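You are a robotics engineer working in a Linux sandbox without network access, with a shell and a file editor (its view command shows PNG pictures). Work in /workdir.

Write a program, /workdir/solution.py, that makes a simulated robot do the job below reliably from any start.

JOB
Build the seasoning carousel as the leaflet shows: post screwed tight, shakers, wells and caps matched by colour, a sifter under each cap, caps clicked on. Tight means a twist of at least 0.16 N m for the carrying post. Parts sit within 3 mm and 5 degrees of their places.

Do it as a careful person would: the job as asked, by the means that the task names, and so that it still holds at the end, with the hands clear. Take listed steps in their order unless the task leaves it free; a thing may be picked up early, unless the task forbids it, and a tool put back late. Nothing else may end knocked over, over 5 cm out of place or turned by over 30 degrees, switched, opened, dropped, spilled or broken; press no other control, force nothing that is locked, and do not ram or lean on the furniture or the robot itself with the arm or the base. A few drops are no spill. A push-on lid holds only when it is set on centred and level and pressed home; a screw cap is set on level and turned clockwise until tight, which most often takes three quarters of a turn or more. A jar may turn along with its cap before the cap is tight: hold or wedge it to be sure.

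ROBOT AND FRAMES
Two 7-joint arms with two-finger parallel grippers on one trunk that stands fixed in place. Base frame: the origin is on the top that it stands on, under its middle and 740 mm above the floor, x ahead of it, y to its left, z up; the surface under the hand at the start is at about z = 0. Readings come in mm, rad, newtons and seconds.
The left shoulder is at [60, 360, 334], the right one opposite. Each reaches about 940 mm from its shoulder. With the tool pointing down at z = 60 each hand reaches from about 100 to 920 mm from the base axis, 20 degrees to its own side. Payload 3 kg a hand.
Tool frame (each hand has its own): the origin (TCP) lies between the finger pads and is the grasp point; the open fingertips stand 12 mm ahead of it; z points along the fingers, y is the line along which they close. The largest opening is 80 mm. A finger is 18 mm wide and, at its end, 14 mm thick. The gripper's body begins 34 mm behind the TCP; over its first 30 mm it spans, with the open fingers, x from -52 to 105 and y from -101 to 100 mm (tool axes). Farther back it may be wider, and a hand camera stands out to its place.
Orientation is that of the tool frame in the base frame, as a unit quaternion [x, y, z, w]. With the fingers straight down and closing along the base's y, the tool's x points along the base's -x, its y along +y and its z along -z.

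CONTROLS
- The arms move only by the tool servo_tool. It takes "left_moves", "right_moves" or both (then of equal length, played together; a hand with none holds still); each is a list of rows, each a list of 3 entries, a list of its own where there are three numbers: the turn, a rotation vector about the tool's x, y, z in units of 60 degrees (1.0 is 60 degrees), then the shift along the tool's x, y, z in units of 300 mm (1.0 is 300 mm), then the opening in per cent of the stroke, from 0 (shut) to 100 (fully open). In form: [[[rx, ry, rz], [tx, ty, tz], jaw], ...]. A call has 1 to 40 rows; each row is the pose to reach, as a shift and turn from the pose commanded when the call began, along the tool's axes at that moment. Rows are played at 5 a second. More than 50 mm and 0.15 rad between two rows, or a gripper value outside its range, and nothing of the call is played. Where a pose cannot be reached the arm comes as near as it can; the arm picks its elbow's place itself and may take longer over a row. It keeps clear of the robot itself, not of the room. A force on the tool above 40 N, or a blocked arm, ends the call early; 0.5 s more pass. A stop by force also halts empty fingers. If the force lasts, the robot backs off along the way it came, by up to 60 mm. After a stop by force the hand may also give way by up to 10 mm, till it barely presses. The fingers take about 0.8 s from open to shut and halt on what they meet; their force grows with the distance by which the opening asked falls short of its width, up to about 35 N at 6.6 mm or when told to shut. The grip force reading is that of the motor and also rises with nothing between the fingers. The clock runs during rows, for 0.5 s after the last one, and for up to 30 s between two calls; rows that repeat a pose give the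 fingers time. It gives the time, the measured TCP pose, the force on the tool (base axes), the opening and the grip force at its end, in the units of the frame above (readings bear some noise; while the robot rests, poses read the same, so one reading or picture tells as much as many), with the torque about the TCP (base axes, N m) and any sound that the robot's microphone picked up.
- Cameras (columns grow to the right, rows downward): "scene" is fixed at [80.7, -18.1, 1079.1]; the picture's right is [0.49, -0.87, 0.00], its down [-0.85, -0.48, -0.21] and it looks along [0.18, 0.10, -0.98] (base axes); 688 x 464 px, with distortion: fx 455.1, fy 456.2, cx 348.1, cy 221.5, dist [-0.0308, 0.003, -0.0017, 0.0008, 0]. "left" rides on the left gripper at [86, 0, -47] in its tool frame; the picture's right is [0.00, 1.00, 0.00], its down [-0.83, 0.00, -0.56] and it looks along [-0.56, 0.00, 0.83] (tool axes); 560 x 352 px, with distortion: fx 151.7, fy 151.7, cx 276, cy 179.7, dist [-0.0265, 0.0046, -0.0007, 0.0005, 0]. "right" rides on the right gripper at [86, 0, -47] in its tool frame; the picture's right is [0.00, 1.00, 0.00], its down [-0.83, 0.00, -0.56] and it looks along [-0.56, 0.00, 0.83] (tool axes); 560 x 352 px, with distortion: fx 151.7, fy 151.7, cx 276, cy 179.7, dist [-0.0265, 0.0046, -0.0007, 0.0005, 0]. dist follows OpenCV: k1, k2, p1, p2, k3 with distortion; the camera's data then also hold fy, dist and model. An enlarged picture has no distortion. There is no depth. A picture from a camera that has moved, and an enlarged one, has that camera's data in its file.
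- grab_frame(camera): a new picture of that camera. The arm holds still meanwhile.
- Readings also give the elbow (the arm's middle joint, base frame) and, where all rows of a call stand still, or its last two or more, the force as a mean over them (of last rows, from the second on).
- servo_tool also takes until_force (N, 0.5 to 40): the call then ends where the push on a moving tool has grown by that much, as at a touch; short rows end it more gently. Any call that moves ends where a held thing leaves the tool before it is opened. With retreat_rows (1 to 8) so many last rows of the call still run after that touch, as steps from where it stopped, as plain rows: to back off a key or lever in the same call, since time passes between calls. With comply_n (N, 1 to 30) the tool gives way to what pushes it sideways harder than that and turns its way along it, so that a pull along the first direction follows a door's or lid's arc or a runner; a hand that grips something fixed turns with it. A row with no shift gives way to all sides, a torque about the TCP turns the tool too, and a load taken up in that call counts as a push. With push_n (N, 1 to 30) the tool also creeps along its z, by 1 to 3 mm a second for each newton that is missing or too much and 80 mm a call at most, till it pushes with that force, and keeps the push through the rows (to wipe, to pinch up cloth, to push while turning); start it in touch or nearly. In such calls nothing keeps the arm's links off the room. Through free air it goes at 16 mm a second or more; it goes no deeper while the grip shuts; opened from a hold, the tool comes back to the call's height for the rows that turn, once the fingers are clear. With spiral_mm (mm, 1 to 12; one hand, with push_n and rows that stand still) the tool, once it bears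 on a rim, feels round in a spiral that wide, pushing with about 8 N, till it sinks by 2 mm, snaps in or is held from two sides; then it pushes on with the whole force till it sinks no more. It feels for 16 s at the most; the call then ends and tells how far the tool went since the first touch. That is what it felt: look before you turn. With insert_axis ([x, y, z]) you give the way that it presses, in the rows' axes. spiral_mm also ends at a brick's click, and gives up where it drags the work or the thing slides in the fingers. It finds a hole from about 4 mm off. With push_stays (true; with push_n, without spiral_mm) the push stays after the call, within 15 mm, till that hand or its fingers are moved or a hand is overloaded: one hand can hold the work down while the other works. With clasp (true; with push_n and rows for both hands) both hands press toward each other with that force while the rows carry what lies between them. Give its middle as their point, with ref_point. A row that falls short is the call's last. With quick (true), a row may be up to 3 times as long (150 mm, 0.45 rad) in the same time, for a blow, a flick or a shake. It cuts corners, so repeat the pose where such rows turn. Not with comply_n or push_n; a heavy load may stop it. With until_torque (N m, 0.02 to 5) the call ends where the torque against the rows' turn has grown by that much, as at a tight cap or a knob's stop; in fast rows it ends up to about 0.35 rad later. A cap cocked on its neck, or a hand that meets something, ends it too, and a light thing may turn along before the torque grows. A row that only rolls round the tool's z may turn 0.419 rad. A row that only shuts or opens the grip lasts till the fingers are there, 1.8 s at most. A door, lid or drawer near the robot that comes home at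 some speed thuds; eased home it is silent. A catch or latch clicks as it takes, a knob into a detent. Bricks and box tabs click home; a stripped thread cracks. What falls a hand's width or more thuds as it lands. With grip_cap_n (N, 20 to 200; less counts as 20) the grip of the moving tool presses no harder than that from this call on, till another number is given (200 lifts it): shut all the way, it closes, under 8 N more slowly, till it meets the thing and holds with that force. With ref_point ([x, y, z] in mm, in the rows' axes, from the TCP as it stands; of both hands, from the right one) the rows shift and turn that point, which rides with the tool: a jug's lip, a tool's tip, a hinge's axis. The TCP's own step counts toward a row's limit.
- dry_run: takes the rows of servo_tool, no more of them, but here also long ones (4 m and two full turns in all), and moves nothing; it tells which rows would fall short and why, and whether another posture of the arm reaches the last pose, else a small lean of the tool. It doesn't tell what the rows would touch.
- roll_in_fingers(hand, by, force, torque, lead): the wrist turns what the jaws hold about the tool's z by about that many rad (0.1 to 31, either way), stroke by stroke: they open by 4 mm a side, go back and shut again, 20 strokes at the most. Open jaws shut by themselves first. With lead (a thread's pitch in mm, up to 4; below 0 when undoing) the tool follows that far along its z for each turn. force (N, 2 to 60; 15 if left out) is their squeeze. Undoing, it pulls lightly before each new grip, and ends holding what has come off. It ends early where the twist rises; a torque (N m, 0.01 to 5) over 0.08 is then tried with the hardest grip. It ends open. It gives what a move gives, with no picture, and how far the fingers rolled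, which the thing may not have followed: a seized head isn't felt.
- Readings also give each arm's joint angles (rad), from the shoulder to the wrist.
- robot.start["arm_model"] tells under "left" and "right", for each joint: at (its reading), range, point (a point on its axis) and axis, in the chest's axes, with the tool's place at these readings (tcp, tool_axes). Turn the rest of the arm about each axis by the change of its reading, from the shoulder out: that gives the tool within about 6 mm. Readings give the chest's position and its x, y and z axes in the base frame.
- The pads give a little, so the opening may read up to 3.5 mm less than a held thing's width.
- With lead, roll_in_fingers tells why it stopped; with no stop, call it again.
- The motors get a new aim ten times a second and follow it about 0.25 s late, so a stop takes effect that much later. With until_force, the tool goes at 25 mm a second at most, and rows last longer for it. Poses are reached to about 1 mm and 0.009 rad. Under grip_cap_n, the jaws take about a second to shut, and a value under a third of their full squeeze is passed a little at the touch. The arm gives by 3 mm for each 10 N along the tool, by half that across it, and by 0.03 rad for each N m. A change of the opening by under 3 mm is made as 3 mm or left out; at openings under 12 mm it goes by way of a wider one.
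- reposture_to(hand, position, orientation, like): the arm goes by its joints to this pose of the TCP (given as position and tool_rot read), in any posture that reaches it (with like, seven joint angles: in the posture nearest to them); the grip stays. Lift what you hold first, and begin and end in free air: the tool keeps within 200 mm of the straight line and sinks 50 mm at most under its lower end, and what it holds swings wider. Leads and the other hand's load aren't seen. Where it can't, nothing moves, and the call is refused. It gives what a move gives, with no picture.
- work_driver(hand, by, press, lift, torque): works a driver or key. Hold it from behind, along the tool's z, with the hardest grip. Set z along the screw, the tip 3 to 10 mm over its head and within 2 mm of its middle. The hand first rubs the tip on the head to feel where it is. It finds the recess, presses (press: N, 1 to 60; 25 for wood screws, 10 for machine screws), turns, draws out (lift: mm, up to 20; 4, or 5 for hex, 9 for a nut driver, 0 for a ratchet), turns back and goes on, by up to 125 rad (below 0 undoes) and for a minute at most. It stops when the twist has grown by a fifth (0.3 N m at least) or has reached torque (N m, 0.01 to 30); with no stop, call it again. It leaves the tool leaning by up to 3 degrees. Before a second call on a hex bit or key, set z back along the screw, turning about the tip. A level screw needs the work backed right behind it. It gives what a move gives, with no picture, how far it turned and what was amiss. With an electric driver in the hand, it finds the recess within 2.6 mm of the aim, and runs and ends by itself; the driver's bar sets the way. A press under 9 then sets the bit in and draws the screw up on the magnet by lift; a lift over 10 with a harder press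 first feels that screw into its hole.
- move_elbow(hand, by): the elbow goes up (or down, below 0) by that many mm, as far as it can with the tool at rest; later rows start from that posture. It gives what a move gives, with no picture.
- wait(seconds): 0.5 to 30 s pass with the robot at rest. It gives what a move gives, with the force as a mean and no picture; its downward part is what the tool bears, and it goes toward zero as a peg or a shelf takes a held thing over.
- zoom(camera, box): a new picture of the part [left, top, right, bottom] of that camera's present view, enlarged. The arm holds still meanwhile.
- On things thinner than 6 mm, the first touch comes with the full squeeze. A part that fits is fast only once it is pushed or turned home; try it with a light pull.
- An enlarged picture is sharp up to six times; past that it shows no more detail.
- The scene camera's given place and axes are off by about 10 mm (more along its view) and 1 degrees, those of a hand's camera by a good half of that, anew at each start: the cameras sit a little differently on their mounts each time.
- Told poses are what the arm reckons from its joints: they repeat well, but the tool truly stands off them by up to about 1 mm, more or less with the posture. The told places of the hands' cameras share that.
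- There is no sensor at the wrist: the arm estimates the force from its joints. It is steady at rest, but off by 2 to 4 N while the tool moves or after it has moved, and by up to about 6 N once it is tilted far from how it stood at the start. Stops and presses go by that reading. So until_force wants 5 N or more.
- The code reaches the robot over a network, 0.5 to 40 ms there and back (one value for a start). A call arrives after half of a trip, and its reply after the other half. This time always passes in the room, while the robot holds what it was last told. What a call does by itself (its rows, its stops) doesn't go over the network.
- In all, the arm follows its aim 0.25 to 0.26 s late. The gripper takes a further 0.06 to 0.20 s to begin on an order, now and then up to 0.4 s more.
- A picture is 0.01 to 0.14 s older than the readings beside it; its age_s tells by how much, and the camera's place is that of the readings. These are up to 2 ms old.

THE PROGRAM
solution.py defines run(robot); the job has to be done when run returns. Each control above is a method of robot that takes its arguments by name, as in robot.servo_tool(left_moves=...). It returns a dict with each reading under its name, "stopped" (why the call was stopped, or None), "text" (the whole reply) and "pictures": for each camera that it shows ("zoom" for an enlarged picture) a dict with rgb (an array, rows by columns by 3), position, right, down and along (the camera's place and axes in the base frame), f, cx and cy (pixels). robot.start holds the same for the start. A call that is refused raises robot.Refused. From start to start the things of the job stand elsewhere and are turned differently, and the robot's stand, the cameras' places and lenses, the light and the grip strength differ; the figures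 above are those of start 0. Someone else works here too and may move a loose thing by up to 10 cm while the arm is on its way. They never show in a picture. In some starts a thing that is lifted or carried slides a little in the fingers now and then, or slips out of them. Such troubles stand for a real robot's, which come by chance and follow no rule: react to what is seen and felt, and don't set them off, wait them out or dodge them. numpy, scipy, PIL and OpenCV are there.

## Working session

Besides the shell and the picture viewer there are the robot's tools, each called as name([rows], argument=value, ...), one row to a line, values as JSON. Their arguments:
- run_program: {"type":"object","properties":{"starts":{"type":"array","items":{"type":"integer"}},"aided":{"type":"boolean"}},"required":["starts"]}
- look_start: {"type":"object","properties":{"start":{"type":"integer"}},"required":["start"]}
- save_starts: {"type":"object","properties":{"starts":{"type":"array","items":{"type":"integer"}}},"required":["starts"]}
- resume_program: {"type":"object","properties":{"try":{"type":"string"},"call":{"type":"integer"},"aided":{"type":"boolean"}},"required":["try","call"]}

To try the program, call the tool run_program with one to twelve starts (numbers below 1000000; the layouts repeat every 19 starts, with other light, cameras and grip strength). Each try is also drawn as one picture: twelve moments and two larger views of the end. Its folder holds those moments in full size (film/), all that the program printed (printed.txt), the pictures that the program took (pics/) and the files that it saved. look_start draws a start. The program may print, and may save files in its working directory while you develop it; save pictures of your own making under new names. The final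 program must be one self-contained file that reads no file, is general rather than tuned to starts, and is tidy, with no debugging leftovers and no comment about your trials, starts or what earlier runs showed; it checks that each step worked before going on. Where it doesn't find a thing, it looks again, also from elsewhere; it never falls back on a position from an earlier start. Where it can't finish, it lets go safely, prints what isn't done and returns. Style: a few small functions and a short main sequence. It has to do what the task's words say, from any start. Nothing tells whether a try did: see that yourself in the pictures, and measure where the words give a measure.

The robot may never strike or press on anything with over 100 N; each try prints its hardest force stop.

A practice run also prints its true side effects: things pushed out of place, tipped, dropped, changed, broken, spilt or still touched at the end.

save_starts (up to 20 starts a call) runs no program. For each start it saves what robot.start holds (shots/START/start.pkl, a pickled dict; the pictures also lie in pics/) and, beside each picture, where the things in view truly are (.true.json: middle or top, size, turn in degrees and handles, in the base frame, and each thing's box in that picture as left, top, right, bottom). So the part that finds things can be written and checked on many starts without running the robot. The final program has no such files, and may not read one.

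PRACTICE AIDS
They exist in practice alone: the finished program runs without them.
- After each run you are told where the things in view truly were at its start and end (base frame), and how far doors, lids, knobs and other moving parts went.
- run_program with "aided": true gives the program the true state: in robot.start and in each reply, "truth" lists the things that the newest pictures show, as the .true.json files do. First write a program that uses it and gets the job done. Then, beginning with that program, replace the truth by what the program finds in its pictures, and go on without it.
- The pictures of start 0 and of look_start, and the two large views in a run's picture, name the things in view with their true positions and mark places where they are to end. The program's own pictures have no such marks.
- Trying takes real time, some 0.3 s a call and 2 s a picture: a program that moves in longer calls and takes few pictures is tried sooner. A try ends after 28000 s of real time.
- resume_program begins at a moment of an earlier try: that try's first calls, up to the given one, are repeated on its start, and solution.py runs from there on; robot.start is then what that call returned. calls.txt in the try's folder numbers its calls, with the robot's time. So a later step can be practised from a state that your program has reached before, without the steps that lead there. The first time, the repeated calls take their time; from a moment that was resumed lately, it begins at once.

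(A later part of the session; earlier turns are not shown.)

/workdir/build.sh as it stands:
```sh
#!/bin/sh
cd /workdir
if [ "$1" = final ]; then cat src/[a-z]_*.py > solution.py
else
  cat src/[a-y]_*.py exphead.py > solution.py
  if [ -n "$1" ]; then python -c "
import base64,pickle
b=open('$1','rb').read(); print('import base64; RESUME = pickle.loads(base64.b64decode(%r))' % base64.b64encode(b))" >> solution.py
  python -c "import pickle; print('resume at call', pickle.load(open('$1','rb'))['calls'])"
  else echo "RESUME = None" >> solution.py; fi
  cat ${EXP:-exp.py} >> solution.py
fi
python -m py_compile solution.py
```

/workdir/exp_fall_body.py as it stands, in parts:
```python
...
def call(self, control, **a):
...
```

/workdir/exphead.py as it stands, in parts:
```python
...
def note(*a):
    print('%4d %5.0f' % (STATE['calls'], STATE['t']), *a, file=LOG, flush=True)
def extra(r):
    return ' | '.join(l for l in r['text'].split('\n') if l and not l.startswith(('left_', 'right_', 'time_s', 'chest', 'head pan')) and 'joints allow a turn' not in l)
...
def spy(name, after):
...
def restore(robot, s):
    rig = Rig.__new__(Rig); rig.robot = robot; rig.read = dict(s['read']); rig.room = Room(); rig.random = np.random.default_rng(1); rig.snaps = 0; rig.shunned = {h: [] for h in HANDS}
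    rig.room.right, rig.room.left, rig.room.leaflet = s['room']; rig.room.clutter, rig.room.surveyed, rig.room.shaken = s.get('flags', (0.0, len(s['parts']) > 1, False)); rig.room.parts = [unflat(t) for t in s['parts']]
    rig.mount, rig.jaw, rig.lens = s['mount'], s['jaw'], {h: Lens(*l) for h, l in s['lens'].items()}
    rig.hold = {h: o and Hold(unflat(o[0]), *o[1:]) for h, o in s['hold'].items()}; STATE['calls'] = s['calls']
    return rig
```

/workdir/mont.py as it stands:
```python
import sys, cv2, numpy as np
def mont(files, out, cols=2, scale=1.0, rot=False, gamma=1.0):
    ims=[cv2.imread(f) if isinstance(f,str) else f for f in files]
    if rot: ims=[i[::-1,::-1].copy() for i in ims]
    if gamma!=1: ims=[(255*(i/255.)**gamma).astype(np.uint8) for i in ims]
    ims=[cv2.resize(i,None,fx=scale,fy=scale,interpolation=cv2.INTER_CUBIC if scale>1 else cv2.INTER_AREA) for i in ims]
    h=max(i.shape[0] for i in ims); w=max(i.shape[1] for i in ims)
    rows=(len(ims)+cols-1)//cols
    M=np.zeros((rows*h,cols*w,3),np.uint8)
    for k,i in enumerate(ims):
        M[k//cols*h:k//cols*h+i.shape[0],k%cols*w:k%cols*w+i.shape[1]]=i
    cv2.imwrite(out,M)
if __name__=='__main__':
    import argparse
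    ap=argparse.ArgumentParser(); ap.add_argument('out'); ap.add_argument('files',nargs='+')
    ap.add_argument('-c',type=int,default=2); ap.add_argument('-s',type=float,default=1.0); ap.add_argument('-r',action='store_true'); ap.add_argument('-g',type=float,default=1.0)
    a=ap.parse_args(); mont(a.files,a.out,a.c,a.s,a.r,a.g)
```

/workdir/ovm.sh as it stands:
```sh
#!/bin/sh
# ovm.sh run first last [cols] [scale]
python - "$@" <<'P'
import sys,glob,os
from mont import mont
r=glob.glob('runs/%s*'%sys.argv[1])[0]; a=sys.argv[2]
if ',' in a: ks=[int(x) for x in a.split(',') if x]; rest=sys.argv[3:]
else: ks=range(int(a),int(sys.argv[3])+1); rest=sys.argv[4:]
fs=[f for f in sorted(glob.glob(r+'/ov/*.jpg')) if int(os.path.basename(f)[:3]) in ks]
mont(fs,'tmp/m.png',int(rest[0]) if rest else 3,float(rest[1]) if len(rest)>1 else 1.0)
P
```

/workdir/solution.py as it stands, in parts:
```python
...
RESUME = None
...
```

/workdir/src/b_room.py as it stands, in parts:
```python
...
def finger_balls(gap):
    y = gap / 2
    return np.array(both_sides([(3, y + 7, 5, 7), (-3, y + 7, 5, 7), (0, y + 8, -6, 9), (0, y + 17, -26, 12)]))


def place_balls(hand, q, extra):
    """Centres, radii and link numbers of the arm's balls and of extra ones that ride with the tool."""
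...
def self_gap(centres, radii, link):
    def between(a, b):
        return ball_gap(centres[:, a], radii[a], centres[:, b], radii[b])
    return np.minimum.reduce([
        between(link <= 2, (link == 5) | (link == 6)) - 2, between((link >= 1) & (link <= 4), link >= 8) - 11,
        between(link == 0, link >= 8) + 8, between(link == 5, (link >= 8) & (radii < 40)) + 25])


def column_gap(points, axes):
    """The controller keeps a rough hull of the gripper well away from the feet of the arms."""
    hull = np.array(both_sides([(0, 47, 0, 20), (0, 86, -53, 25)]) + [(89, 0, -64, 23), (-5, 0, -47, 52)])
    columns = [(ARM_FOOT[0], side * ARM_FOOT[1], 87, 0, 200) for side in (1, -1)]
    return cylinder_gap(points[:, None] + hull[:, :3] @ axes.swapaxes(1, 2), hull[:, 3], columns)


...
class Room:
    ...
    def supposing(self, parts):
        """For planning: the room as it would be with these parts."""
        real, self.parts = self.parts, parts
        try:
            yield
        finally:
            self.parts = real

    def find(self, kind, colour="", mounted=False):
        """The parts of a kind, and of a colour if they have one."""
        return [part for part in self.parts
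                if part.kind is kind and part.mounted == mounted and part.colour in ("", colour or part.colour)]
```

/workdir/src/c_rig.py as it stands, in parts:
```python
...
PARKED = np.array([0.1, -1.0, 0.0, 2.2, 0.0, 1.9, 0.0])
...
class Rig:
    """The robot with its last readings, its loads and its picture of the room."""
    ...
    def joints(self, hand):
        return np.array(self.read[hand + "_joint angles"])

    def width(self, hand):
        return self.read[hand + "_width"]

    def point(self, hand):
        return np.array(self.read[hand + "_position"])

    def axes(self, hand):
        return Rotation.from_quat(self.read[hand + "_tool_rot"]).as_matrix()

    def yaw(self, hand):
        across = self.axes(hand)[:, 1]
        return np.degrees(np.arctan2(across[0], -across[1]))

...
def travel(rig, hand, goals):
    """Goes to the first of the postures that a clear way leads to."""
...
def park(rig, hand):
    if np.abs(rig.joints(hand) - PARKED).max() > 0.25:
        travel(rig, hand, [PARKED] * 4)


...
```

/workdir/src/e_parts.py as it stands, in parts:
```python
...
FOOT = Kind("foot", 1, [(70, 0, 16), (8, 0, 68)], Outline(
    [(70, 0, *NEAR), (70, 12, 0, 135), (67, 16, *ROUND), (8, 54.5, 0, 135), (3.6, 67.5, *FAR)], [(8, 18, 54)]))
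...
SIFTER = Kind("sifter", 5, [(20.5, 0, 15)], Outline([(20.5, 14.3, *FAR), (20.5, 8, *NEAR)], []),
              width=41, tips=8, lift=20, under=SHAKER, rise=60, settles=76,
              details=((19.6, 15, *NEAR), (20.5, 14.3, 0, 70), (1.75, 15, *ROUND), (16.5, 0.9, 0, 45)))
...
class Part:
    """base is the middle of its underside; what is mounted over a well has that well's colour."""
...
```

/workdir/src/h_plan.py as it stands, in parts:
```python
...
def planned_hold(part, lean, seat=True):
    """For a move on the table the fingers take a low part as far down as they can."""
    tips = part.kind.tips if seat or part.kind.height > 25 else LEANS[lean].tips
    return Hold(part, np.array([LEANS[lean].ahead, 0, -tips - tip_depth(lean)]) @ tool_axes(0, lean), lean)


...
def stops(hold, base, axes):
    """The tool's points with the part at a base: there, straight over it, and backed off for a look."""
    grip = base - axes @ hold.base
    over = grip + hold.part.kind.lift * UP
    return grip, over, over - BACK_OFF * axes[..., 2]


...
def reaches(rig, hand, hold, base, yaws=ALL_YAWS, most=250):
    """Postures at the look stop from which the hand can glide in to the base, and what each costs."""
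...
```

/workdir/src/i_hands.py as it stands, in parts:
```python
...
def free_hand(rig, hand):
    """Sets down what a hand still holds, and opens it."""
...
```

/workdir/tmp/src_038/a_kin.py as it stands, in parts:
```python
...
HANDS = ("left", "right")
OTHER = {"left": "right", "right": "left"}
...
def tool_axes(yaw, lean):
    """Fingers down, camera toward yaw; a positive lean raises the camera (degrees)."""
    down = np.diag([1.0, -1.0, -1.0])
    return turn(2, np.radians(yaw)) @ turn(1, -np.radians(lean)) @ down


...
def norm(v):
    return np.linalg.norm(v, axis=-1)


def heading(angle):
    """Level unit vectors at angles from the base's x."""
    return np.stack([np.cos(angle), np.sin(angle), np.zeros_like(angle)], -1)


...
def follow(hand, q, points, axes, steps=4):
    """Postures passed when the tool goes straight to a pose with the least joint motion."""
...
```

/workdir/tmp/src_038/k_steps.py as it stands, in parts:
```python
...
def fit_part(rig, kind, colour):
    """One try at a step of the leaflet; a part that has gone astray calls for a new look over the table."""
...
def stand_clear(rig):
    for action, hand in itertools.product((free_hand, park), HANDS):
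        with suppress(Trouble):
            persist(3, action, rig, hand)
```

```bash
cd /workdir && ls runs/041_start62/pics | grep png | sed -n 1,400p | tr '\n' ' ' | tail -c 1500; echo; cat runs/041_start62/pics/911_zoom.json | head -c 600; echo; ./ovm.sh 041_start62 110,111 2 1.0; cat runs/041_start62/printed.txt | head -20
```

```text
.png 347_zoom.png 350_zoom.png 353_zoom.png 358_zoom.png 363_zoom.png 366_zoom.png 370_zoom.png 376_zoom.png 379_zoom.png 384_zoom.png 387_zoom.png 391_zoom.png 398_zoom.png 401_zoom.png 406_zoom.png 413_zoom.png 438_zoom.png 443_zoom.png 447_zoom.png 454_zoom.png 485_zoom.png 492_zoom.png 495_zoom.png 501_zoom.png 504_zoom.png 507_zoom.png 511_zoom.png 518_zoom.png 520_zoom.png 524_zoom.png 530_zoom.png 542_zoom.png 545_zoom.png 550_zoom.png 556_zoom.png 558_zoom.png 562_zoom.png 567_zoom.png 571_zoom.png 574_zoom.png 578_zoom.png 584_zoom.png 586_zoom.png 596_zoom.png 599_zoom.png 602_zoom.png 606_zoom.png 611_zoom.png 614_zoom.png 618_zoom.png 621_zoom.png 628_zoom.png 633_zoom.png 636_zoom.png 640_zoom.png 647_zoom.png 652_zoom.png 655_zoom.png 662_zoom.png 690_zoom.png 695_zoom.png 699_zoom.png 706_zoom.png 714_zoom.png 717_zoom.png 721_zoom.png 726_zoom.png 728_zoom.png 732_zoom.png 737_zoom.png 745_zoom.png 748_zoom.png 753_zoom.png 758_zoom.png 760_zoom.png 764_zoom.png 769_zoom.png 778_zoom.png 781_zoom.png 785_zoom.png 803_zoom.png 806_zoom.png 809_zoom.png 813_zoom.png 819_zoom.png 824_zoom.png 827_zoom.png 834_zoom.png 844_zoom.png 847_zoom.png 851_zoom.png 858_zoom.png 860_zoom.png 864_zoom.png 869_zoom.png 874_zoom.png 877_zoom.png 881_zoom.png 887_zoom.png 889_zoom.png 893_zoom.png 900_zoom.png 904_zoom.png 907_zoom.png 911_zoom.png 917_zoom.png 919_zoom.png 923_zoom.png 928_zoom.png 935_zoom.png 938_zoom.png 942_zoom.png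 947_zoom.png 949_zoom.png 954_zoom.png 
{"position": [324.1, -240.3, 106.9], "right": [-0.7069, 0.7073, -0.0013], "down": [0.7057, 0.7053, 0.0665], "along": [0.048, 0.0461, -0.9978], "f": 576.6, "cx": 276.2, "cy": -96.5, "age_s": 0.028}
failed
```

View /workdir/tmp/m.png

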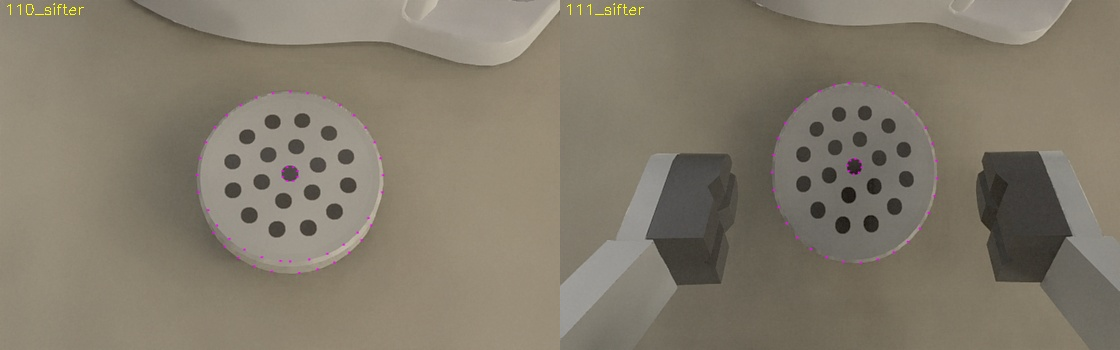

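```bash
cd /workdir && for f in runs/0[2-4]*/log.txt; do grep -A7 -E "PLAN .* (57|52) cost" $f | grep -E "PLAN .* (57|52) cost|!!|ref " | awk -v f=$(basename $(dirname $f)) '{printf "%s %s\n", f, $0}' ; done | sed 's/  */ /g' | cut -c1-150 | awk '/PLAN/{if(p)print p; p=$0; next} {p=p" | "$4" "$5" "$6" "$7" "$8" "$9" "$10} END{print p}' | grep -E " 57 cost| 52 cost.*!!" | cut -c1-220 | head -60
```

```text
027_start1 750 1234 PLAN green cap [ 114. -461. 0.] -> [320. -8. 0.] right 57 cost 8.4 0.8s
027_start10 154 235 PLAN sifter [160. 296. 0.] -> [ 340. -180. 0.] right 57 cost 11.0 1.0s | !! locate sifter [161.87 297.38 0. ] | !! fit_part the sifter is not where
027_start10 426 776 PLAN sifter [181. 379. 0.] -> [340. 0. 0.] left 57 cost 10.8 0.9s
027_start10 518 916 PLAN sifter [141. 452. 0.] -> [340. 0. 0.] left 57 cost 10.9 1.3s
027_start5 457 783 PLAN sifter [128. 449. 0.] -> [340. -4. 0.] left 57 cost 11.6 0.7s
027_start6 487 844 PLAN sifter [170. 321. 0.] -> [ 400. -128. 0.] right 57 cost 10.9 1.1s
029_start128 159 251 PLAN sifter [151. 282. 0.] -> [400. 584. 0.] left 57 cost 11.3 1.0s | ref sifter 26 #15   
029_start129 520 880 PLAN sifter [174. 317. 0.] -> [320. 84. 0.] left 57 cost 10.5 1.4s | ref sifter 40 #93   
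029_start131 611 1046 PLAN blue cap [ 142. -444. 0.] -> [420. 52. 0.] right 57 cost 8.5 0.6s | ref blue cap 59 #110  
029_start132 515 899 PLAN sifter [139. 448. 0.] -> [320. -16. 0.] left 57 cost 11.6 0.7s | ref sifter 62 #92   
035_start115 132 190 PLAN yellow cap [ 180. -324. 0.] -> [440. 132. 0.] left 57 cost 7.5 0.8s | ref yellow cap 46 #10  
035_start120 1032 1832 PLAN sifter [170. 319. 0.] -> [ 380. -136. 0.] right 57 cost 10.8 1.0s | ref sifter 66 #109   
038_start125 461 798 PLAN sifter [116. 460. 0.] -> [340. -8. 0.] left 57 cost 11.4 0.9s | ref sifter 47 #83   
041_start62 900 1586 PLAN sifter [126. 447. 0.] -> [340. -4. 0.] left 57 cost 41.4 0.9s | !! fit_part the sifter is not held | !! measure_stray no sifter lies there 
041_start67 189 305 PLAN sifter [161. 295. 0.] -> [ 340. -184. 0.] right 57 cost 10.9 2.0s | ref sifter 64 #17   
041_start67 651 1171 PLAN sifter [182. 378. 0.] -> [340. -4. 0.] left 57 cost 10.7 2.2s | ref sifter 56 #84   
041_start67 810 1421 PLAN sifter [142. 452. 0.] -> [340. -4. 0.] left 57 cost 10.8 2.3s | ref sifter 55 #103   
```

```bash
cd /workdir && cat >> exphead.py <<'E'
spy('approach', lambda r, t, rig, hand, point, axes: norm(rig.point(hand) - point) > 1.2 and note(' short', (rig.point(hand) - point).round(1), 'yaw %.0f' % rig.yaw(hand), 'turn', np.degrees(Rotation.from_matrix(axes.T @ rig.axes(hand)).as_rotvec()).round(1)))
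E
cat > exp_one.py <<'E'

def run(robot):
    rig = restore(robot, RESUME)
    part = min(rig.room.find(SIFTER), key=lambda p: norm(p.base - [126, 447, 0]))
    hold = planned_hold(part, 57, False)
    _s = Rig.set_jaw
    def set_jaw(self, hand, gap, **o):
        note('jaw', gap, 'at', self.point(hand), 'yaw %.1f' % self.yaw(hand), 'wanted', stops(hold, part.base, tool_axes(self.yaw(hand), 57))[0], 'z', self.axes(hand)[:, 2])
        r = _s(self, hand, gap, **o); note('  w', self.width(hand), extra(r)); return r
    Rig.set_jaw = set_jaw
    try: fit_part(rig, SIFTER, 'black')
    except Trouble as e: note(e)
    stand_clear(rig)
E
EXP=exp_one.py ./build.sh runs/041_start62/state11.pkl
```

```text
resume at call 899
```

resume_program(try="041_start62", call=899, aided=true)

```text
start 62: the program ran to its end; ended at 1688 s after 68 calls; force stops 0; side effects: none; picture: runs/042_start62/film.png
truly, at the start (base frame, mm): thrust bearing middle [327.0, -239.0, 5.0], turned -108.0 degrees; turntable middle [380.0, -25.0, 15.0], turned -70.0 degrees; salt shaker middle [396.0, 498.0, 34.0], turned -93.0 degrees; sifter middle [162.0, 233.0, 8.0], turned -92.0 degrees; sugar shaker middle [386.0, 609.0, 34.0], turned -86.0 degrees; sifter middle [290.0, 360.0, 8.0], turned -117.0 degrees; chilli shaker middle [380.0, 318.0, 34.0], turned -87.0 degrees; sifter middle [128.0, 448.0, 8.0], turned -80.0 degrees; pepper shaker middle [314.0, 528.0, 34.0], turned -100.0 degrees; sifter middle [235.0, 469.0, 8.0], turned -56.0 degrees; cumin shaker middle [428.0, 403.0, 34.0], turned -96.0 degrees; sifter middle [264.0, 636.0, 8.0], turned -102.0 degrees; carrying post middle [493.0, -201.0, 54.0], turned -92.0 degrees; shaker cap middle [165.0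, 160.0, 11.0], turned -76.0 degrees; shaker cap middle [216.0, 58.0, 11.0], turned -88.0 degrees; shaker cap middle [244.0, -214.0, 11.0], turned -110.0 degrees
truly, at the end (base frame, mm): turntable middle [300.0, 190.0, 40.0], turned -54.0 degrees; salt shaker middle [245.0, 151.0, 67.0], turned -110.0 degrees; sifter middle [321.0, 127.0, 101.0], turned -62.0 degrees; sugar shaker middle [321.0, 127.0, 67.0], turned 167.0 degrees; sifter middle [245.0, 151.0, 101.0], turned -95.0 degrees; chilli shaker middle [367.0, 190.0, 67.0], turned -53.0 degrees; sifter middle [322.0, 255.0, 101.0], turned -126.0 degrees; pepper shaker middle [321.0, 255.0, 67.0], turned -102.0 degrees; sifter middle [366.0, 189.0, 101.0], turned -51.0 degrees; cumin shaker middle [245.0, 229.0, 67.0], turned 137.0 degrees; sifter middle [264.0, 636.0, 8.0], turned -102.0 degrees; carrying post middle [300.0, 190.0, 110.0], turned -34.0 degrees; shaker cap middle [110.0, -140.0, 11.0], turned -83.0 degrees; shaker cap middle [165.0, 160.0, 11.0], turned -76.0 degrees; shaker cap middle [216.0, 58.0, 11.0], turned -88.0 degrees; shaker cap middle [244.0, -214.0, 11.0], turned -110.0 degrees
```

```bash
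cd /workdir && cut -c1-250 runs/042_start62/log.txt
```

```text
 899     0 jaw 80.0 at [398.5 209.8 200.1] yaw -149.8 wanted [134.64 452.04  20.78] z [-0.43 -0.25 -0.87]
 900  1586   w 80.0 
 900  1586 PLAN sifter [126. 447.   0.] -> [320. 253.  93.] None 0.3s
 900  1586 PLAN sifter [126. 447.   0.] -> [340.  -4.   0.] left 57 cost 41.4 1.0s
 906  1597  loc sifter [128.  448.2   0.1] d [2.  1.2 0.1] q 0.92 #1
 909  1602  loc sifter [128.  448.1   0.1] d [ 0.  -0.   0.1] q 0.96 #2
 910  1603 jaw 0 at [134.  455.8  20. ] yaw -127.7 wanted [134.14 456.06  20.78] z [-0.51 -0.66 -0.54]
 911  1605   w 39.7 
 913  1606 ref sifter 21 #3
 921  1616  hold sifter [0. 0. 0. 0.] at [401.4 -19.9  61.3] q 0.63 #4 TRUE (-4.8 -0.1 1.2) tilt 2
 923  1623  lower [-0.4 -0.5 -0.8] w 39.7
 923  1623 jaw 51.0 at [349.2  -7.2  20. ] yaw 164.8 wanted [349.2   -7.16  20.  ] z [-0.81  0.22 -0.54]
 924  1624   w 50.5 
 928  1628  loc sifter [344.4  -5.8   0.1] d [ 4.9 -1.3  0.1] q 0.91 #5
 928  1628 PLAN sifter [344.  -6.  -0.] -> [320. 253.  93.] right 0 cost 1.8 4.5s
 936  1645  loc sifter [344.1  -6.6  -0.1] d [-0.3 -0.7 -0.1] q 0.90 #6
 939  1650  loc sifter [344.3  -6.6   0.1] d [ 0.2 -0.   0.1] q 0.91 #7
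 940  1651 jaw 0 at [344.1  -6.6  20.2] yaw -142.7 wanted [352.25  -0.52  20.78] z [-0. -0. -1.]
 941  1654   w 39.4 
 943  1655 ref sifter 88 #8
 949  1662  loc black shaker [321.4 253.7  32.9] d [ 0.9  0.6 -0.1] q 0.63 #9
 951  1663  hold sifter [0. 0. 0. 0.] at [320.7 253.3 187.8] q 0.81 #10 TRUE (-0.7 -0.3 -0.3) tilt 0
 953  1670  lower [ 0.3  1.2 -0.5] w 39.4
 955  1671  hold sifter [0. 0. 0. 0.] at [321.6 254.8  92.5] q 0.82 #11 TRUE (-0.4 0.1 -0.0) tilt 0
 955  1671 jaw 51.0 at [321.5 254.8 112.5] yaw -135.0 wanted [328.6  261.89 113.28] z [ 0.  0. -1.]
 956  1673   w 51.5 
 961  1678  loc sifter [321.2 254.2  93. ] d [-0.3 -0.6 -0. ] q 0.92 #12
 961  1678 jaw 80.0 at [262.6 338.9 586.8] yaw 174.0 wanted [331.15 253.16 113.78] z [ 0.04 -0.   -1.  ]
 962  1679   w 79.7 
 962  1679 jaw 80.0 at [320.4 253.4 208.5] yaw -135.0 wanted [328.28 261.27 113.78] z [-0.  0. -1.]
 963  1681   w 80.0 
```

```bash
cd /workdir && for f in runs/0[2-4]*/log.txt; do awk -v f=$(basename $(dirname $f)) '/PLAN/{on=0} /PLAN .* (57|52) cost/{on=1; print "== " f, $0; next} on && /hold|lower|loc|!!/{last=$0; if ($3=="hold" || prev=="lower" || $3=="!!") print "     ", $0; prev=$3}' $f; done | sed 's/  */ /g' | cut -c1-150 | grep -A3 -E "^== .*( 57 cost|sifter.* 52 cost)" | grep -v "^--" | head -120
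```

```text
== 027_start1 750 1234 PLAN green cap [ 114. -461. 0.] -> [320. -8. 0.] right 57 cost 8.4 0.8s
 764 1254 hold green cap [-0. 0. -4.5 0. ] at [ 113.1 -461.4 -4.3] q 0.78 #139 TRUE (85.1 -234.2 89.2) tilt 0
 771 1263 hold green cap [-0. 0. -4.5 0. ] at [382.3 -0.1 67.2] q 0.80 #140 TRUE (42.4 205.0 18.3) tilt 0
 778 1276 loc green cap [320.7 -8.5 -0. ] d [ 0.4 -0.4 -0. ] q 0.68 #141
== 027_start10 154 235 PLAN sifter [160. 296. 0.] -> [ 340. -180. 0.] right 57 cost 11.0 1.0s
 162 250 !! locate sifter [161.87 297.38 0. ] q 0.05 #14
 163 251 !! fit_part the sifter is not where it was
== 027_start10 426 776 PLAN sifter [181. 379. 0.] -> [340. 0. 0.] left 57 cost 10.8 0.9s
 443 802 hold sifter [-0. 0. -2.5 0. ] at [182.5 379.6 -2.7] q 0.91 #71 TRUE (-0.6 -0.2 0.7) tilt 0
 450 812 hold sifter [0. 0. 0. 0.] at [402.2 -7.8 61. ] q 0.85 #72 TRUE (-0.9 0.0 0.5) tilt 0
 457 824 loc sifter [340.9 -0.3 -0. ] d [ 0.4 -0.2 -0. ] q 0.85 #73
== 027_start10 518 916 PLAN sifter [141. 452. 0.] -> [340. 0. 0.] left 57 cost 10.9 1.3s
 532 936 hold sifter [-0. 0. -3. 0.] at [142.9 451.8 -2.6] q 0.89 #90 TRUE (-0.2 -0.2 0.1) tilt 0
 539 947 hold sifter [0. 0. 0. 0.] at [402. -8.4 60.8] q 0.89 #91 TRUE (0.0 -0.4 -0.3) tilt 0
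 546 959 loc sifter [339.8 -0.3 -0. ] d [-0.3 -0.1 -0. ] q 0.89 #92
== 027_start5 457 783 PLAN sifter [128. 449. 0.] -> [340. -4. 0.] left 57 cost 11.6 0.7s
 468 797 hold sifter [0. 0. 0. 0.] at [129.4 448.1 0.1] q 0.91 #85 TRUE (1.8 -0.2 0.4) tilt 0
 476 808 hold sifter [ 1. 0. -3. 0.] at [297.2 -46.6 58. ] q 0.86 #86 TRUE (1.3 0.5 0.5) tilt 0
 483 821 loc sifter [340.6 -3.7 -0.1] d [ 0.6 0.8 -0.1] q 0.89 #87
== 027_start6 487 844 PLAN sifter [170. 321. 0.] -> [ 400. -128. 0.] right 57 cost 10.9 1.1s
 499 861 hold sifter [ 3.1 0. -4.5 -2. ] at [169.9 322.6 -4.4] q 0.82 #85 TRUE (1.8 0.1 0.4) tilt 0
 507 871 hold sifter [ 2.8 0. -6. -1. ] at [ 455.1 -150.1 55. ] q 0.74 #86 TRUE (2.1 -0.4 0.5) tilt 1
 514 883 loc sifter [ 398.4 -126.5 0. ] d [-1.9 1.3 0. ] q 0.84 #87
== 028_start114 162 248 PLAN sifter [114. 246. 0.] -> [ 460. -188. 0.] right 52 cost 7.0 1.2s
 183 278 hold sifter [0. 0. 0. 0.] at [ 501.7 -229.9 65.9] q 0.92 #17 
 190 290 loc sifter [ 459.4 -188.2 0.1] d [-0.4 -0. 0.1] q 0.94 #18
== 028_start118 465 807 PLAN sifter [108. 476. 0.] -> [326. 252. 93.] left 52 cost 7.7 0.7s
== 028_start118 465 807 PLAN sifter [108. 476. 0.] -> [320. -12. 0.] left 52 cost 7.1 1.0s
 484 833 hold sifter [0. 0. 0. 0.] at [379.1 -4.5 66.5] q 0.92 #85 
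 491 845 loc sifter [320.5 -12.3 0.1] d [ 0.3 -0.2 0.1] q 0.81 #86
== 028_start121 161 251 PLAN sifter [162. 283. 0.] -> [260. 588. 0.] left 52 cost 7.0 0.7s
 183 283 hold sifter [0. 0. 0. 0.] at [281.5 643. 65.9] q 0.87 #16 
 190 295 loc sifter [259.4 588. -0. ] d [-0.5 0.2 -0. ] q 0.92 #17
== 028_start122 130 194 PLAN sifter [146. 260. 0.] -> [ 320. -200. 0.] right 52 cost 6.7 1.4s
 149 222 hold sifter [0. 0. 0. 0.] at [ 304.8 -142.9 66.4] q 0.83 #11 
 156 235 loc sifter [ 319. -199.9 -0. ] d [-1.4 -0. -0. ] q 0.84 #12
== 028_start123 582 965 PLAN blue cap [ 119. -507. 0.] -> [ 241. -248. 88.] right 52 cost 5.2 1.2s
== 029_start127 510 916 PLAN sifter [ 97. -48. 0.] -> [ 321. -145. 93.] left 52 cost 7.1 2.2s
== 029_start127 510 916 PLAN sifter [ 97. -48. 0.] -> [280. 0. 0.] left 52 cost 6.4 1.7s
 529 943 hold sifter [0. 0. 0. 0.] at [316.7 47.9 65.8] q 0.91 #90 
 536 955 loc sifter [279.8 -0.1 0.2] d [0.4 0.3 0.2] q 0.93 #91
== 029_start127 795 1337 PLAN green cap [ 179. -519. 0.] -> [ 249. -251. 88.] right 52 cost 4.0 2.9s
== 029_start128 159 251 PLAN sifter [151. 282. 0.] -> [400. 584. 0.] left 57 cost 11.3 1.0s
 180 281 hold sifter [0. 0. 0. 0.] at [463.1 584.3 60.2] q 0.91 #16 
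 187 293 loc sifter [397.4 584.7 0.1] d [-2.8 -0.1 0.1] q 0.96 #17
== 029_start129 468 803 PLAN sifter [ 82. 229. 0.] -> [322. -47. 93.] left 52 cost 7.7 1.5s
== 029_start129 468 803 PLAN sifter [ 82. 229. 0.] -> [320. 84. 0.] left 52 cost 6.9 1.7s
 486 831 hold sifter [0. 0. 0. 0.] at [356.5 130.9 66.1] q 0.94 #82 
 493 843 loc sifter [320.1 83.2 0.1] d [ 0.2 -0. 0.1] q 0.89 #83
== 029_start129 520 880 PLAN sifter [174. 317. 0.] -> [320. 84. 0.] left 57 cost 10.5 1.4s
 537 901 hold sifter [0. 0. 0. 0.] at [358.3 134.1 60.9] q 0.90 #94 
 544 913 loc sifter [319.2 83. -0. ] d [-1. -1. -0.] q 0.90 #95
== 029_start131 517 904 PLAN sifter [98. 59. 0.] -> [299. -44. 93.] right 52 cost 6.7 2.1s
== 029_start131 517 904 PLAN sifter [98. 59. 0.] -> [420. 52. 0.] left 52 cost 6.2 2.1s
 536 933 hold sifter [0. 0. 0. 0.] at [442.5 107.4 66.1] q 0.90 #92 
 543 946 loc sifter [420.7 52.1 -0. ] d [-0.1 -0.1 -0. ] q 0.87 #93
== 029_start131 611 1046 PLAN blue cap [ 142. -444. 0.] -> [420. 52. 0.] right 57 cost 8.5 0.6s
 633 1078 hold blue cap [0. 0. 0. 0.] at [370.4 90. 72.3] q 0.89 #111 
 640 1092 loc blue cap [419.1 50.9 0. ] d [-0.4 -1.4 0. ] q 0.77 #112
== 029_start131 708 1194 PLAN red cap [ 186. -318. 0.] -> [363. -88. 88.] left 52 cost 4.4 1.5s
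== 029_start132 515 899 PLAN sifter [139. 448. 0.] -> [320. -16. 0.] left 57 cost 11.6 0.7s
 532 924 hold sifter [0. 0. 0. 0.] at [275.1 -60.8 60.8] q 0.88 #93 
 539 936 loc sifter [320.1 -16.3 -0.1] d [-0.1 0.2 -0.1] q 0.87 #94
== 035_start115 132 190 PLAN yellow cap [ 180. -324. 0.] -> [440. 132. 0.] left 57 cost 7.5 0.8s
 154 225 hold yellow cap [0. 0. 0. 0.] at [494. 164.3 71.8] q 0.75 #11 TRUE (0.6 1.1 -0.3) tilt 0
 161 238 loc yellow cap [441.2 131.7 -0.2] d [ 0.7 -0.4 -0.2] q 0.50 #12
== 035_start115 400 731 PLAN blue shaker [ 400. -448. 0.] -> [ 248. -254. 33.] right 52 cost 3.2 3.1s
== 035_start120 1032 1832 PLAN sifter [170. 319. 0.] -> [ 380. -136. 0.] right 57 cost 10.8 1.0s
 1049 1854 hold sifter [0. 0. 0. 0.] at [ 441.9 -144.3 60.8] q 0.88 #110 TRUE (-0.0 -0.3 0.7) tilt 1
 1056 1866 loc sifter [ 380.3 -136.2 0.1] d [0.2 0. 0.1] q 0.87 #111
== 038_start125 461 798 PLAN sifter [116. 460. 0.] -> [340. -8. 0.] left 57 cost 11.4 0.9s
 482 828 hold sifter [0. 0. 0. 0.] at [403.3 -8.2 60.8] q 0.88 #84 TRUE (2.3 -0.2 0.7) tilt 0
 489 840 loc sifter [339. -8.5 -0. ] d [-1.2 0.4 -0. ] q 0.91 #85
== 038_start2 734 1221 PLAN green cap [ 123. -483. 0.] -> [ 237. -189. 88.] right 52 cost 4.8 0.6s
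== 040_start1007 221 352 PLAN sifter [114. 246. 0.] -> [ 460. -188. 0.] left 52 cost 7.1 1.7s
 241 388 hold sifter [0. 0. 0. 0.] at [ 475.6 -131.3 65.7] q 0.91 #18 TRUE (-0.1 -0.6 0.8) tilt 1
 248 400 loc sifter [ 460.5 -187.9 0.1] d [-0.2 -0.4 0.1] q 0.82 #19
== 041_start62 900 1586 PLAN sifter [126. 447. 0.] -> [340. -4. 0.] left 57 cost 41.4 0.9s
 913 1609 !! fit_part the sifter is not held
 944 1652 !! measure_stray no sifter lies there
 944 1652 !! see_to no sifter lies there
== 041_start67 189 305 PLAN sifter [161. 295. 0.] -> [ 340. -184. 0.] right 57 cost 10.9 2.0s
 208 335 hold sifter [0. 0. 0. 0.] at [ 331.9 -121.3 60.3] q 0.92 #18 TRUE (-0.2 0.1 1.2) tilt 1
 215 347 loc sifter [ 340.4 -183.7 0. ] d [-0. -0. 0.] q 0.85 #19
== 041_start67 651 1171 PLAN sifter [182. 378. 0.] -> [242. 160. 93.] left 52 cost 38.9 1.2s
== 041_start67 651 1171 PLAN sifter [182. 378. 0.] -> [340. -4. 0.] left 57 cost 10.7 2.2s
 674 1206 hold sifter [0. 0. 0. 0.] at [403.3 -4.2 61. ] q 0.89 #85 TRUE (-0.7 -0.2 1.5) tilt 0
 681 1218 loc sifter [340.5 -3.2 0. ] d [0.3 0.1 0. ] q 0.89 #86
== 041_start67 810 1421 PLAN sifter [142. 452. 0.] -> [368. 177. 93.] left 52 cost 39.5 0.9s
== 041_start67 810 1421 PLAN sifter [142. 452. 0.] -> [340. -4. 0.] left 57 cost 10.8 2.3s
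 832 1456 hold sifter [0. 0. 0. 0.] at [402.6 -3.3 60.9] q 0.91 #104 TRUE (0.5 -0.3 -0.4) tilt 0
 839 1468 loc sifter [340.1 -3.7 0.1] d [-0.1 -0.1 0.1] q 0.87 #105
== 042_start62 900 1586 PLAN sifter [126. 447. 0.] -> [340. -4. 0.] left 57 cost 41.4 1.0s
 921 1616 hold sifter [0. 0. 0. 0.] at [401.4 -19.9 61.3] q 0.63 #4 TRUE (-4.8 -0.1 1.2) tilt 2
 928 1628 loc sifter [344.4 -5.8 0.1] d [ 4.9 -1.3 0.1] q 0.91 #5
```

```bash
cd /workdir && cat > exp_one.py <<'E'

def run(robot):
    rig = restore(robot, RESUME)
    for hand in HANDS: free_hand(rig, hand)
    first = True
    for hand, spot in [('left', (128, 448)), ('left', (139, 448)), ('left', (182, 378)), ('left', (174, 317)), ('right', (161, 295)), ('right', (170, 320)), ('left', (151, 282)), ('left', (116, 460)), ('right', (142, -444)), ('right', (114, -461))]:
        part = Part(SIFTER, np.array([*spot, 0.]))
        hold = planned_hold(part, 57, False)
        with rig.room.supposing([p for p in rig.room.parts if p.mounted and p.kind is FOOT]):
            q, cost = reaches(rig, hand, hold, part.base)
        if not len(q): note(hand, spot, 'none'); continue
        try:
            park(rig, OTHER[hand]); travel(rig, hand, q[np.argsort(cost)][:6])
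        except Trouble as e:
            note(hand, spot, e); continue
        axes = tool_axes(rig.yaw(hand), 57); grip, over, back = stops(hold, part.base, axes)
        forward = -heading(np.radians(np.array(rig.yaw(hand))))
        points = [over] + [grip + k * forward for k in range(0, 39)]
        rows = [rig.rows(hand, p, axes, 1000.)[-1] for p in points]
        r = rig.call('dry_run', **{hand + '_moves': rows})
        gaps = column_gap(np.array(points), np.tile(axes, (40, 1, 1)))
        run_q = follow(hand, rig.joints(hand)[None], grip, axes, 6)[:, -1]
        note(hand, spot, 'yaw %.0f cost %.1f' % (rig.yaw(hand), cost.min()), 'column', gaps[1::5].round(1), 'self %.1f' % self_gap(*place_balls(hand, run_q, finger_balls(51)))[0], extra(r)[:330])
    stand_clear(rig)
E
EXP=exp_one.py ./build.sh runs/041_start62/state11.pkl
```

```text
resume at call 899
```

resume_program(try="041_start62", call=899)

```text
start 62: the program ran to its end; ended at 1651 s after 45 calls; force stops 1, the hardest at 65 N; side effects: none; picture: runs/043_start62/film.png
truly, at the start (base frame, mm): thrust bearing middle [327.0, -239.0, 5.0], turned -108.0 degrees; turntable middle [380.0, -25.0, 15.0], turned -70.0 degrees; salt shaker middle [396.0, 498.0, 34.0], turned -93.0 degrees; sifter middle [162.0, 233.0, 8.0], turned -92.0 degrees; sugar shaker middle [386.0, 609.0, 34.0], turned -86.0 degrees; sifter middle [290.0, 360.0, 8.0], turned -117.0 degrees; chilli shaker middle [380.0, 318.0, 34.0], turned -87.0 degrees; sifter middle [128.0, 448.0, 8.0], turned -80.0 degrees; pepper shaker middle [314.0, 528.0, 34.0], turned -100.0 degrees; sifter middle [235.0, 469.0, 8.0], turned -56.0 degrees; cumin shaker middle [428.0, 403.0, 34.0], turned -96.0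 degrees; sifter middle [264.0, 636.0, 8.0], turned -102.0 degrees; carrying post middle [493.0, -201.0, 54.0], turned -92.0 degrees; shaker cap middle [165.0, 160.0, 11.0], turned -76.0 degrees; shaker cap middle [216.0, 58.0, 11.0], turned -88.0 degrees; shaker cap middle [244.0, -214.0, 11.0], turned -110.0 degrees
truly, at the end (base frame, mm): turntable middle [282.0, 153.0, 40.0], turned -37.0 degrees; salt shaker middle [243.0, 99.0, 67.0], turned -92.0 degrees; sifter middle [321.0, 99.0, 101.0], turned -51.0 degrees; sugar shaker middle [321.0, 99.0, 67.0], turned 172.0 degrees; sifter middle [242.0, 99.0, 101.0], turned -70.0 degrees; chilli shaker middle [346.0, 172.0, 67.0], turned -42.0 degrees; sifter middle [128.0, 448.0, 8.0], turned -80.0 degrees; pepper shaker middle [292.0, 209.0, 66.0], turned -98.0 degrees; sifter middle [346.0, 172.0, 101.0], turned -61.0 degrees; cumin shaker middle [220.0, 175.0, 67.0], turned 155.0 degrees; sifter middle [264.0, 636.0, 8.0], turned -102.0 degrees; carrying post middle [283.0, 153.0, 110.0], turned -47.0 degrees; shaker cap middle [110.0, -140.0, 11.0], turned -83.0 degrees; shaker cap middle [165.0, 160.0, 11.0], turned -76.0 degrees; shaker cap middle [216.0, 58.0, 11.0], turned -88.0 degrees; shaker cap middle [244.0, -214.0, 11.0], turned -110.0 degrees
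```

```bash
cd /workdir && cut -c1-520 runs/043_start62/log.txt
```

```text
 905  1592 left (128, 448) yaw -128 cost 3.5 column [16.4 21.4 26.4 31.4 36.4 41.4 46.4 51.4] self 34.1 every row is in reach
 907  1593 left (139, 448) yaw -135 cost 3.0 column [23.4 28.4 33.4 38.4 43.4 48.4 53.4 58.4] self 34.1 every row is in reach
 914  1604 left (182, 378) yaw -173 cost 2.7 column [28.5 33.5 38.5 43.5 48.5 53.5 58.5 63.5] self 54.3 every row is in reach
 916  1606 left (174, 317) yaw 159 cost 2.8 column [27. 32. 37. 42. 47. 52. 57. 62.] self 52.9 every row is in reach
 926  1623 right (161, 295) yaw 166 cost 3.3 column [17.1 22.1 27.1 32.1 37.  42.  47.  52. ] self 69.0 every row is in reach
 929  1625 right (170, 320) yaw 157 cost 3.0 column [22.2 27.2 32.2 37.2 42.2 47.2 52.2 57.2] self 59.2 every row is in reach
 934  1635     reposture_to left  [324.4 245.1 168.3] F [ 0.4 -2.3 -0.6] T [-0.05  0.39  0.18] w 80.0 stops so far: 1, the hardest at 65 N | stopped (left hand): the force on the tool passed its limit at 65 N (the readings are from after the stop); the commanded pose is now the measured one
 934  1635 left (151, 282) the left arm stopped on its way: stopped (left hand): the force on the tool passed its limit at 65 N (the readings are from after the stop); the commanded pose is now the measured one
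 938  1641 left (116, 460) yaw -120 cost 3.2 column [19.8 24.8 29.8 34.8 39.8 44.8 49.8 54.8] self 34.1 every row is in reach
 938  1641 right (142, -444) none
 938  1641 right (114, -461) none
```

```bash
cd /workdir && cat > exp_one.py <<'E'

def run(robot):
    rig = restore(robot, RESUME)
    for hand in HANDS: free_hand(rig, hand)
    for hand, spot in [('left', (128, 448)), ('left', (139, 448)), ('left', (182, 378)), ('left', (174, 317)), ('right', (161, 295)), ('right', (170, 320)), ('left', (151, 282)), ('left', (116, 460)), ('right', (142, -444)), ('right', (114, -461)), ('right', (180, -324)), ('left', (180, -324)), ('right', (110, -245)), ('left', (110, -245))]:
        part = Part(SIFTER, np.array([*spot, 0.]))
        hold = planned_hold(part, 57, False)
        with rig.room.supposing([p for p in rig.room.parts if p.mounted]):
            q, cost = reaches(rig, hand, hold, part.base)
        keep = rig.gaps(hand, q, other=PARKED)[1] > 15 if len(q) else []
        q, cost = q[keep], cost[keep]
        if not len(q): note(hand, spot, 'none'); continue
        try:
            park(rig, OTHER[hand]); travel(rig, hand, q[np.argsort(cost)][:6])
        except Trouble as e:
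            note(hand, spot, e); continue
        axes = tool_axes(rig.yaw(hand), 57); grip, over, back = stops(hold, part.base, axes)
        forward = heading(np.radians(np.array(rig.yaw(hand))))
        points = [over] + [grip + k * forward for k in range(0, 39)]
        rows = [rig.rows(hand, p, axes, 1000.)[-1] for p in points]
        r = rig.call('dry_run', **{hand + '_moves': rows})
        gaps = column_gap(np.array(points), np.tile(axes, (40, 1, 1)))
        note(hand, spot, 'yaw %.0f cost %.1f' % (rig.yaw(hand), cost.min()), 'column', gaps[1].round(1), extra(r)[:330])
    stand_clear(rig)
E
EXP=exp_one.py ./build.sh runs/041_start62/state11.pkl
```

```text
resume at call 899
```

resume_program(try="041_start62", call=899)

```text
start 62: the program ran to its end; ended at 1670 s after 54 calls; force stops 0; side effects: none; picture: runs/044_start62/film.png
truly, at the start (base frame, mm): thrust bearing middle [327.0, -239.0, 5.0], turned -108.0 degrees; turntable middle [380.0, -25.0, 15.0], turned -70.0 degrees; salt shaker middle [396.0, 498.0, 34.0], turned -93.0 degrees; sifter middle [162.0, 233.0, 8.0], turned -92.0 degrees; sugar shaker middle [386.0, 609.0, 34.0], turned -86.0 degrees; sifter middle [290.0, 360.0, 8.0], turned -117.0 degrees; chilli shaker middle [380.0, 318.0, 34.0], turned -87.0 degrees; sifter middle [128.0, 448.0, 8.0], turned -80.0 degrees; pepper shaker middle [314.0, 528.0, 34.0], turned -100.0 degrees; sifter middle [235.0, 469.0, 8.0], turned -56.0 degrees; cumin shaker middle [428.0, 403.0, 34.0], turned -96.0 degrees; sifter middle [264.0, 636.0, 8.0], turned -102.0 degrees; carrying post middle [493.0, -201.0, 54.0], turned -92.0 degrees; shaker cap middle [165.0, 160.0, 11.0], turned -76.0 degrees; shaker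 cap middle [216.0, 58.0, 11.0], turned -88.0 degrees; shaker cap middle [244.0, -214.0, 11.0], turned -110.0 degrees
truly, at the end (base frame, mm): turntable middle [300.0, 190.0, 40.0], turned -54.0 degrees; salt shaker middle [245.0, 151.0, 67.0], turned -111.0 degrees; sifter middle [321.0, 127.0, 101.0], turned -62.0 degrees; sugar shaker middle [321.0, 127.0, 67.0], turned 167.0 degrees; sifter middle [245.0, 151.0, 101.0], turned -95.0 degrees; chilli shaker middle [367.0, 190.0, 67.0], turned -53.0 degrees; sifter middle [128.0, 448.0, 8.0], turned -80.0 degrees; pepper shaker middle [321.0, 254.0, 67.0], turned -101.0 degrees; sifter middle [367.0, 189.0, 101.0], turned -51.0 degrees; cumin shaker middle [245.0, 229.0, 67.0], turned 137.0 degrees; sifter middle [264.0, 636.0, 8.0], turned -102.0 degrees; carrying post middle [300.0, 190.0, 110.0], turned -34.0 degrees; shaker cap middle [110.0, -140.0, 11.0], turned -83.0 degrees; shaker cap middle [165.0, 160.0, 11.0], turned -76.0 degrees; shaker cap middle [216.0, 58.0, 11.0], turned -88.0 degrees; shaker cap middle [244.0, -214.0, 11.0], turned -110.0 degrees
```

```bash
cd /workdir && cut -c1-420 runs/044_start62/log.txt
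```

```text
 905  1592 left (128, 448) yaw -128 cost 3.5 column 16.4 left hand would fall short: row 21, 22, 23, 24, 25, 26, 27, 28, 29, 30, 31, 32, 33, 34, 35, 36, 37, 38, 39, 40 (row 21: the arm would meet the robot's body; short by 3.0 mm and 0.0 rad; no clear posture reaches the last pose from here; it does with the tool turned by [-0.209, 0.157, 0.0] rad about the base axes)
 907  1593 left (139, 448) yaw -135 cost 3.0 column 23.4 left hand would fall short: row 27, 28, 29, 30, 31, 32, 33, 34, 35, 36, 37, 38, 39, 40 (row 27: the arm would meet the robot's body; short by 4.0 mm and 0.0 rad; no clear posture reaches the last pose from here; it does with the tool turned by [-0.209, 0.052, 0.157] rad about the base axes)
 915  1605 left (182, 378) yaw -173 cost 2.7 column 28.5 left hand would fall short: row 27, 28, 29, 30, 31, 32, 33, 34, 35, 36, 37, 38, 39, 40 (row 27: the arm would meet the robot's body; short by 3.0 mm and 0.0 rad; no clear posture reaches the last pose from here; it does with the tool turned by [-0.122, 0.175, 0.157] rad about the base axes)
 915  1605 left (174, 317) none
 915  1605 right (161, 295) none
 915  1605 right (170, 320) none
 915  1605 left (151, 282) none
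 919  1612 left (116, 460) yaw -120 cost 3.2 column 19.8 left hand would fall short: row 25, 26, 27, 28, 29, 30, 31, 32, 33, 34, 35, 36, 37, 38, 39, 40 (row 25: the arm would meet the robot's body; short by 3.0 mm and 0.0 rad; no clear posture reaches the last pose from here; it does with the tool turned by [-0.209, 0.0, 0.157] rad about the base axes)
 919  1612 right (142, -444) none
 919  1612 right (114, -461) none
 927  1625 right (180, -324) yaw -165 cost 2.6 column 30.5 right hand would fall short: row 27, 28, 29, 30, 31, 32, 33, 34, 35, 36, 37, 38, 39, 40 (row 27: the arm would meet the robot's body; short by 3.0 mm and 0.0 rad; no clear posture reaches the last pose from here; it does with the tool turned by [-0.14, 0.157, 0.157] rad about the base axes)
 934  1636 left (180, -324) yaw -157 cost 2.6 column 30.4 left hand would fall short: row 26, 27, 28, 29, 30, 31, 32, 33, 34, 35, 36, 37, 38, 39, 40 (row 26: the arm would meet the robot's body; short by 4.0 mm and 0.0 rad; no clear posture reaches the last pose from here; it does with the tool turned by [-0.332, 0.262, 0.314] rad about the base axes)
 940  1646 right (110, -245) yaw -120 cost 2.6 column 30.5 right hand would fall short: row 26, 27, 28, 29, 30, 31, 32, 33, 34, 35, 36, 37, 38, 39, 40 (row 26: the arm would meet the robot's body; short by 4.0 mm and 0.0 rad; no clear posture reaches the last pose from here; it does with the tool turned by [-0.227, 0.122, 0.0] rad about the base axes)
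 948  1661 left (110, -245) yaw -120 cost 2.6 column 30.5 left hand would fall short: row 25, 26, 27, 28, 29, 30, 31, 32, 33, 34, 35, 36, 37, 38, 39, 40 (row 25: the arm would meet the robot's body; short by 4.0 mm and 0.0 rad; no clear posture reaches the last pose from here; it does with the tool turned by [-0.454, 0.262, 0.0] rad about the base axes)
```

```bash
cd /workdir && grep -ln "dry_run" tmp/*.py runs/*/solution.py 2>/dev/null | head -20; ls tmp | tr '\n' ' ' | head -c 2500
```

```text
runs/003_start0/solution.py
runs/004_start0/solution.py
runs/005_start0/solution.py
runs/006_start0/solution.py
runs/007_start0/solution.py
runs/008_start0/solution.py
runs/008_start1/solution.py
runs/009_start0/solution.py
runs/009_start1/solution.py
runs/009_start13/solution.py
runs/009_start3/solution.py
runs/009_start6/solution.py
runs/009_start9/solution.py
runs/010_start1/solution.py
runs/011_start1/solution.py
runs/012_start1/solution.py
runs/013_start0/solution.py
runs/013_start1/solution.py
runs/023_start8/solution.py
runs/025_start1/solution.py
B.pkl H.pkl a.png b.png back.py c.png cal.pkl cases.pkl col.pkl col.py col2.pkl col2.py col3.py col4.py ea.txt eb.txt ed.py ed1.py ed2.py ed3.py ed4.py ed5.py ed6.py ev0.txt ev1.txt ev2.txt evs.py fail1.pkl fail10.pkl fail11.pkl fail13.pkl fail14.pkl fail15.pkl fail17.pkl fail18.pkl fail2.pkl fail4.pkl fail5.pkl fail6.pkl holdset.py layouts.pkl leaflets.pkl lint.py m.png mkcases.py mklay.py o1.txt p1.py pairs.py plan_test.py pose1007.npy prof r129.py rw.py rw2.py sa.txt sb.txt show.py slides.py src_027 src_028 src_029 src_038 t.py t1.py t10.py t1007.py t11.py t12.py t13.py t2.py t3.py t4.py t5.py t6.py t7.py t8.py t9.py tc.py te.py tf.py th.py tm.py ts.py ts1.py ts2.py tv.py why.py why2.py why3.py 
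```

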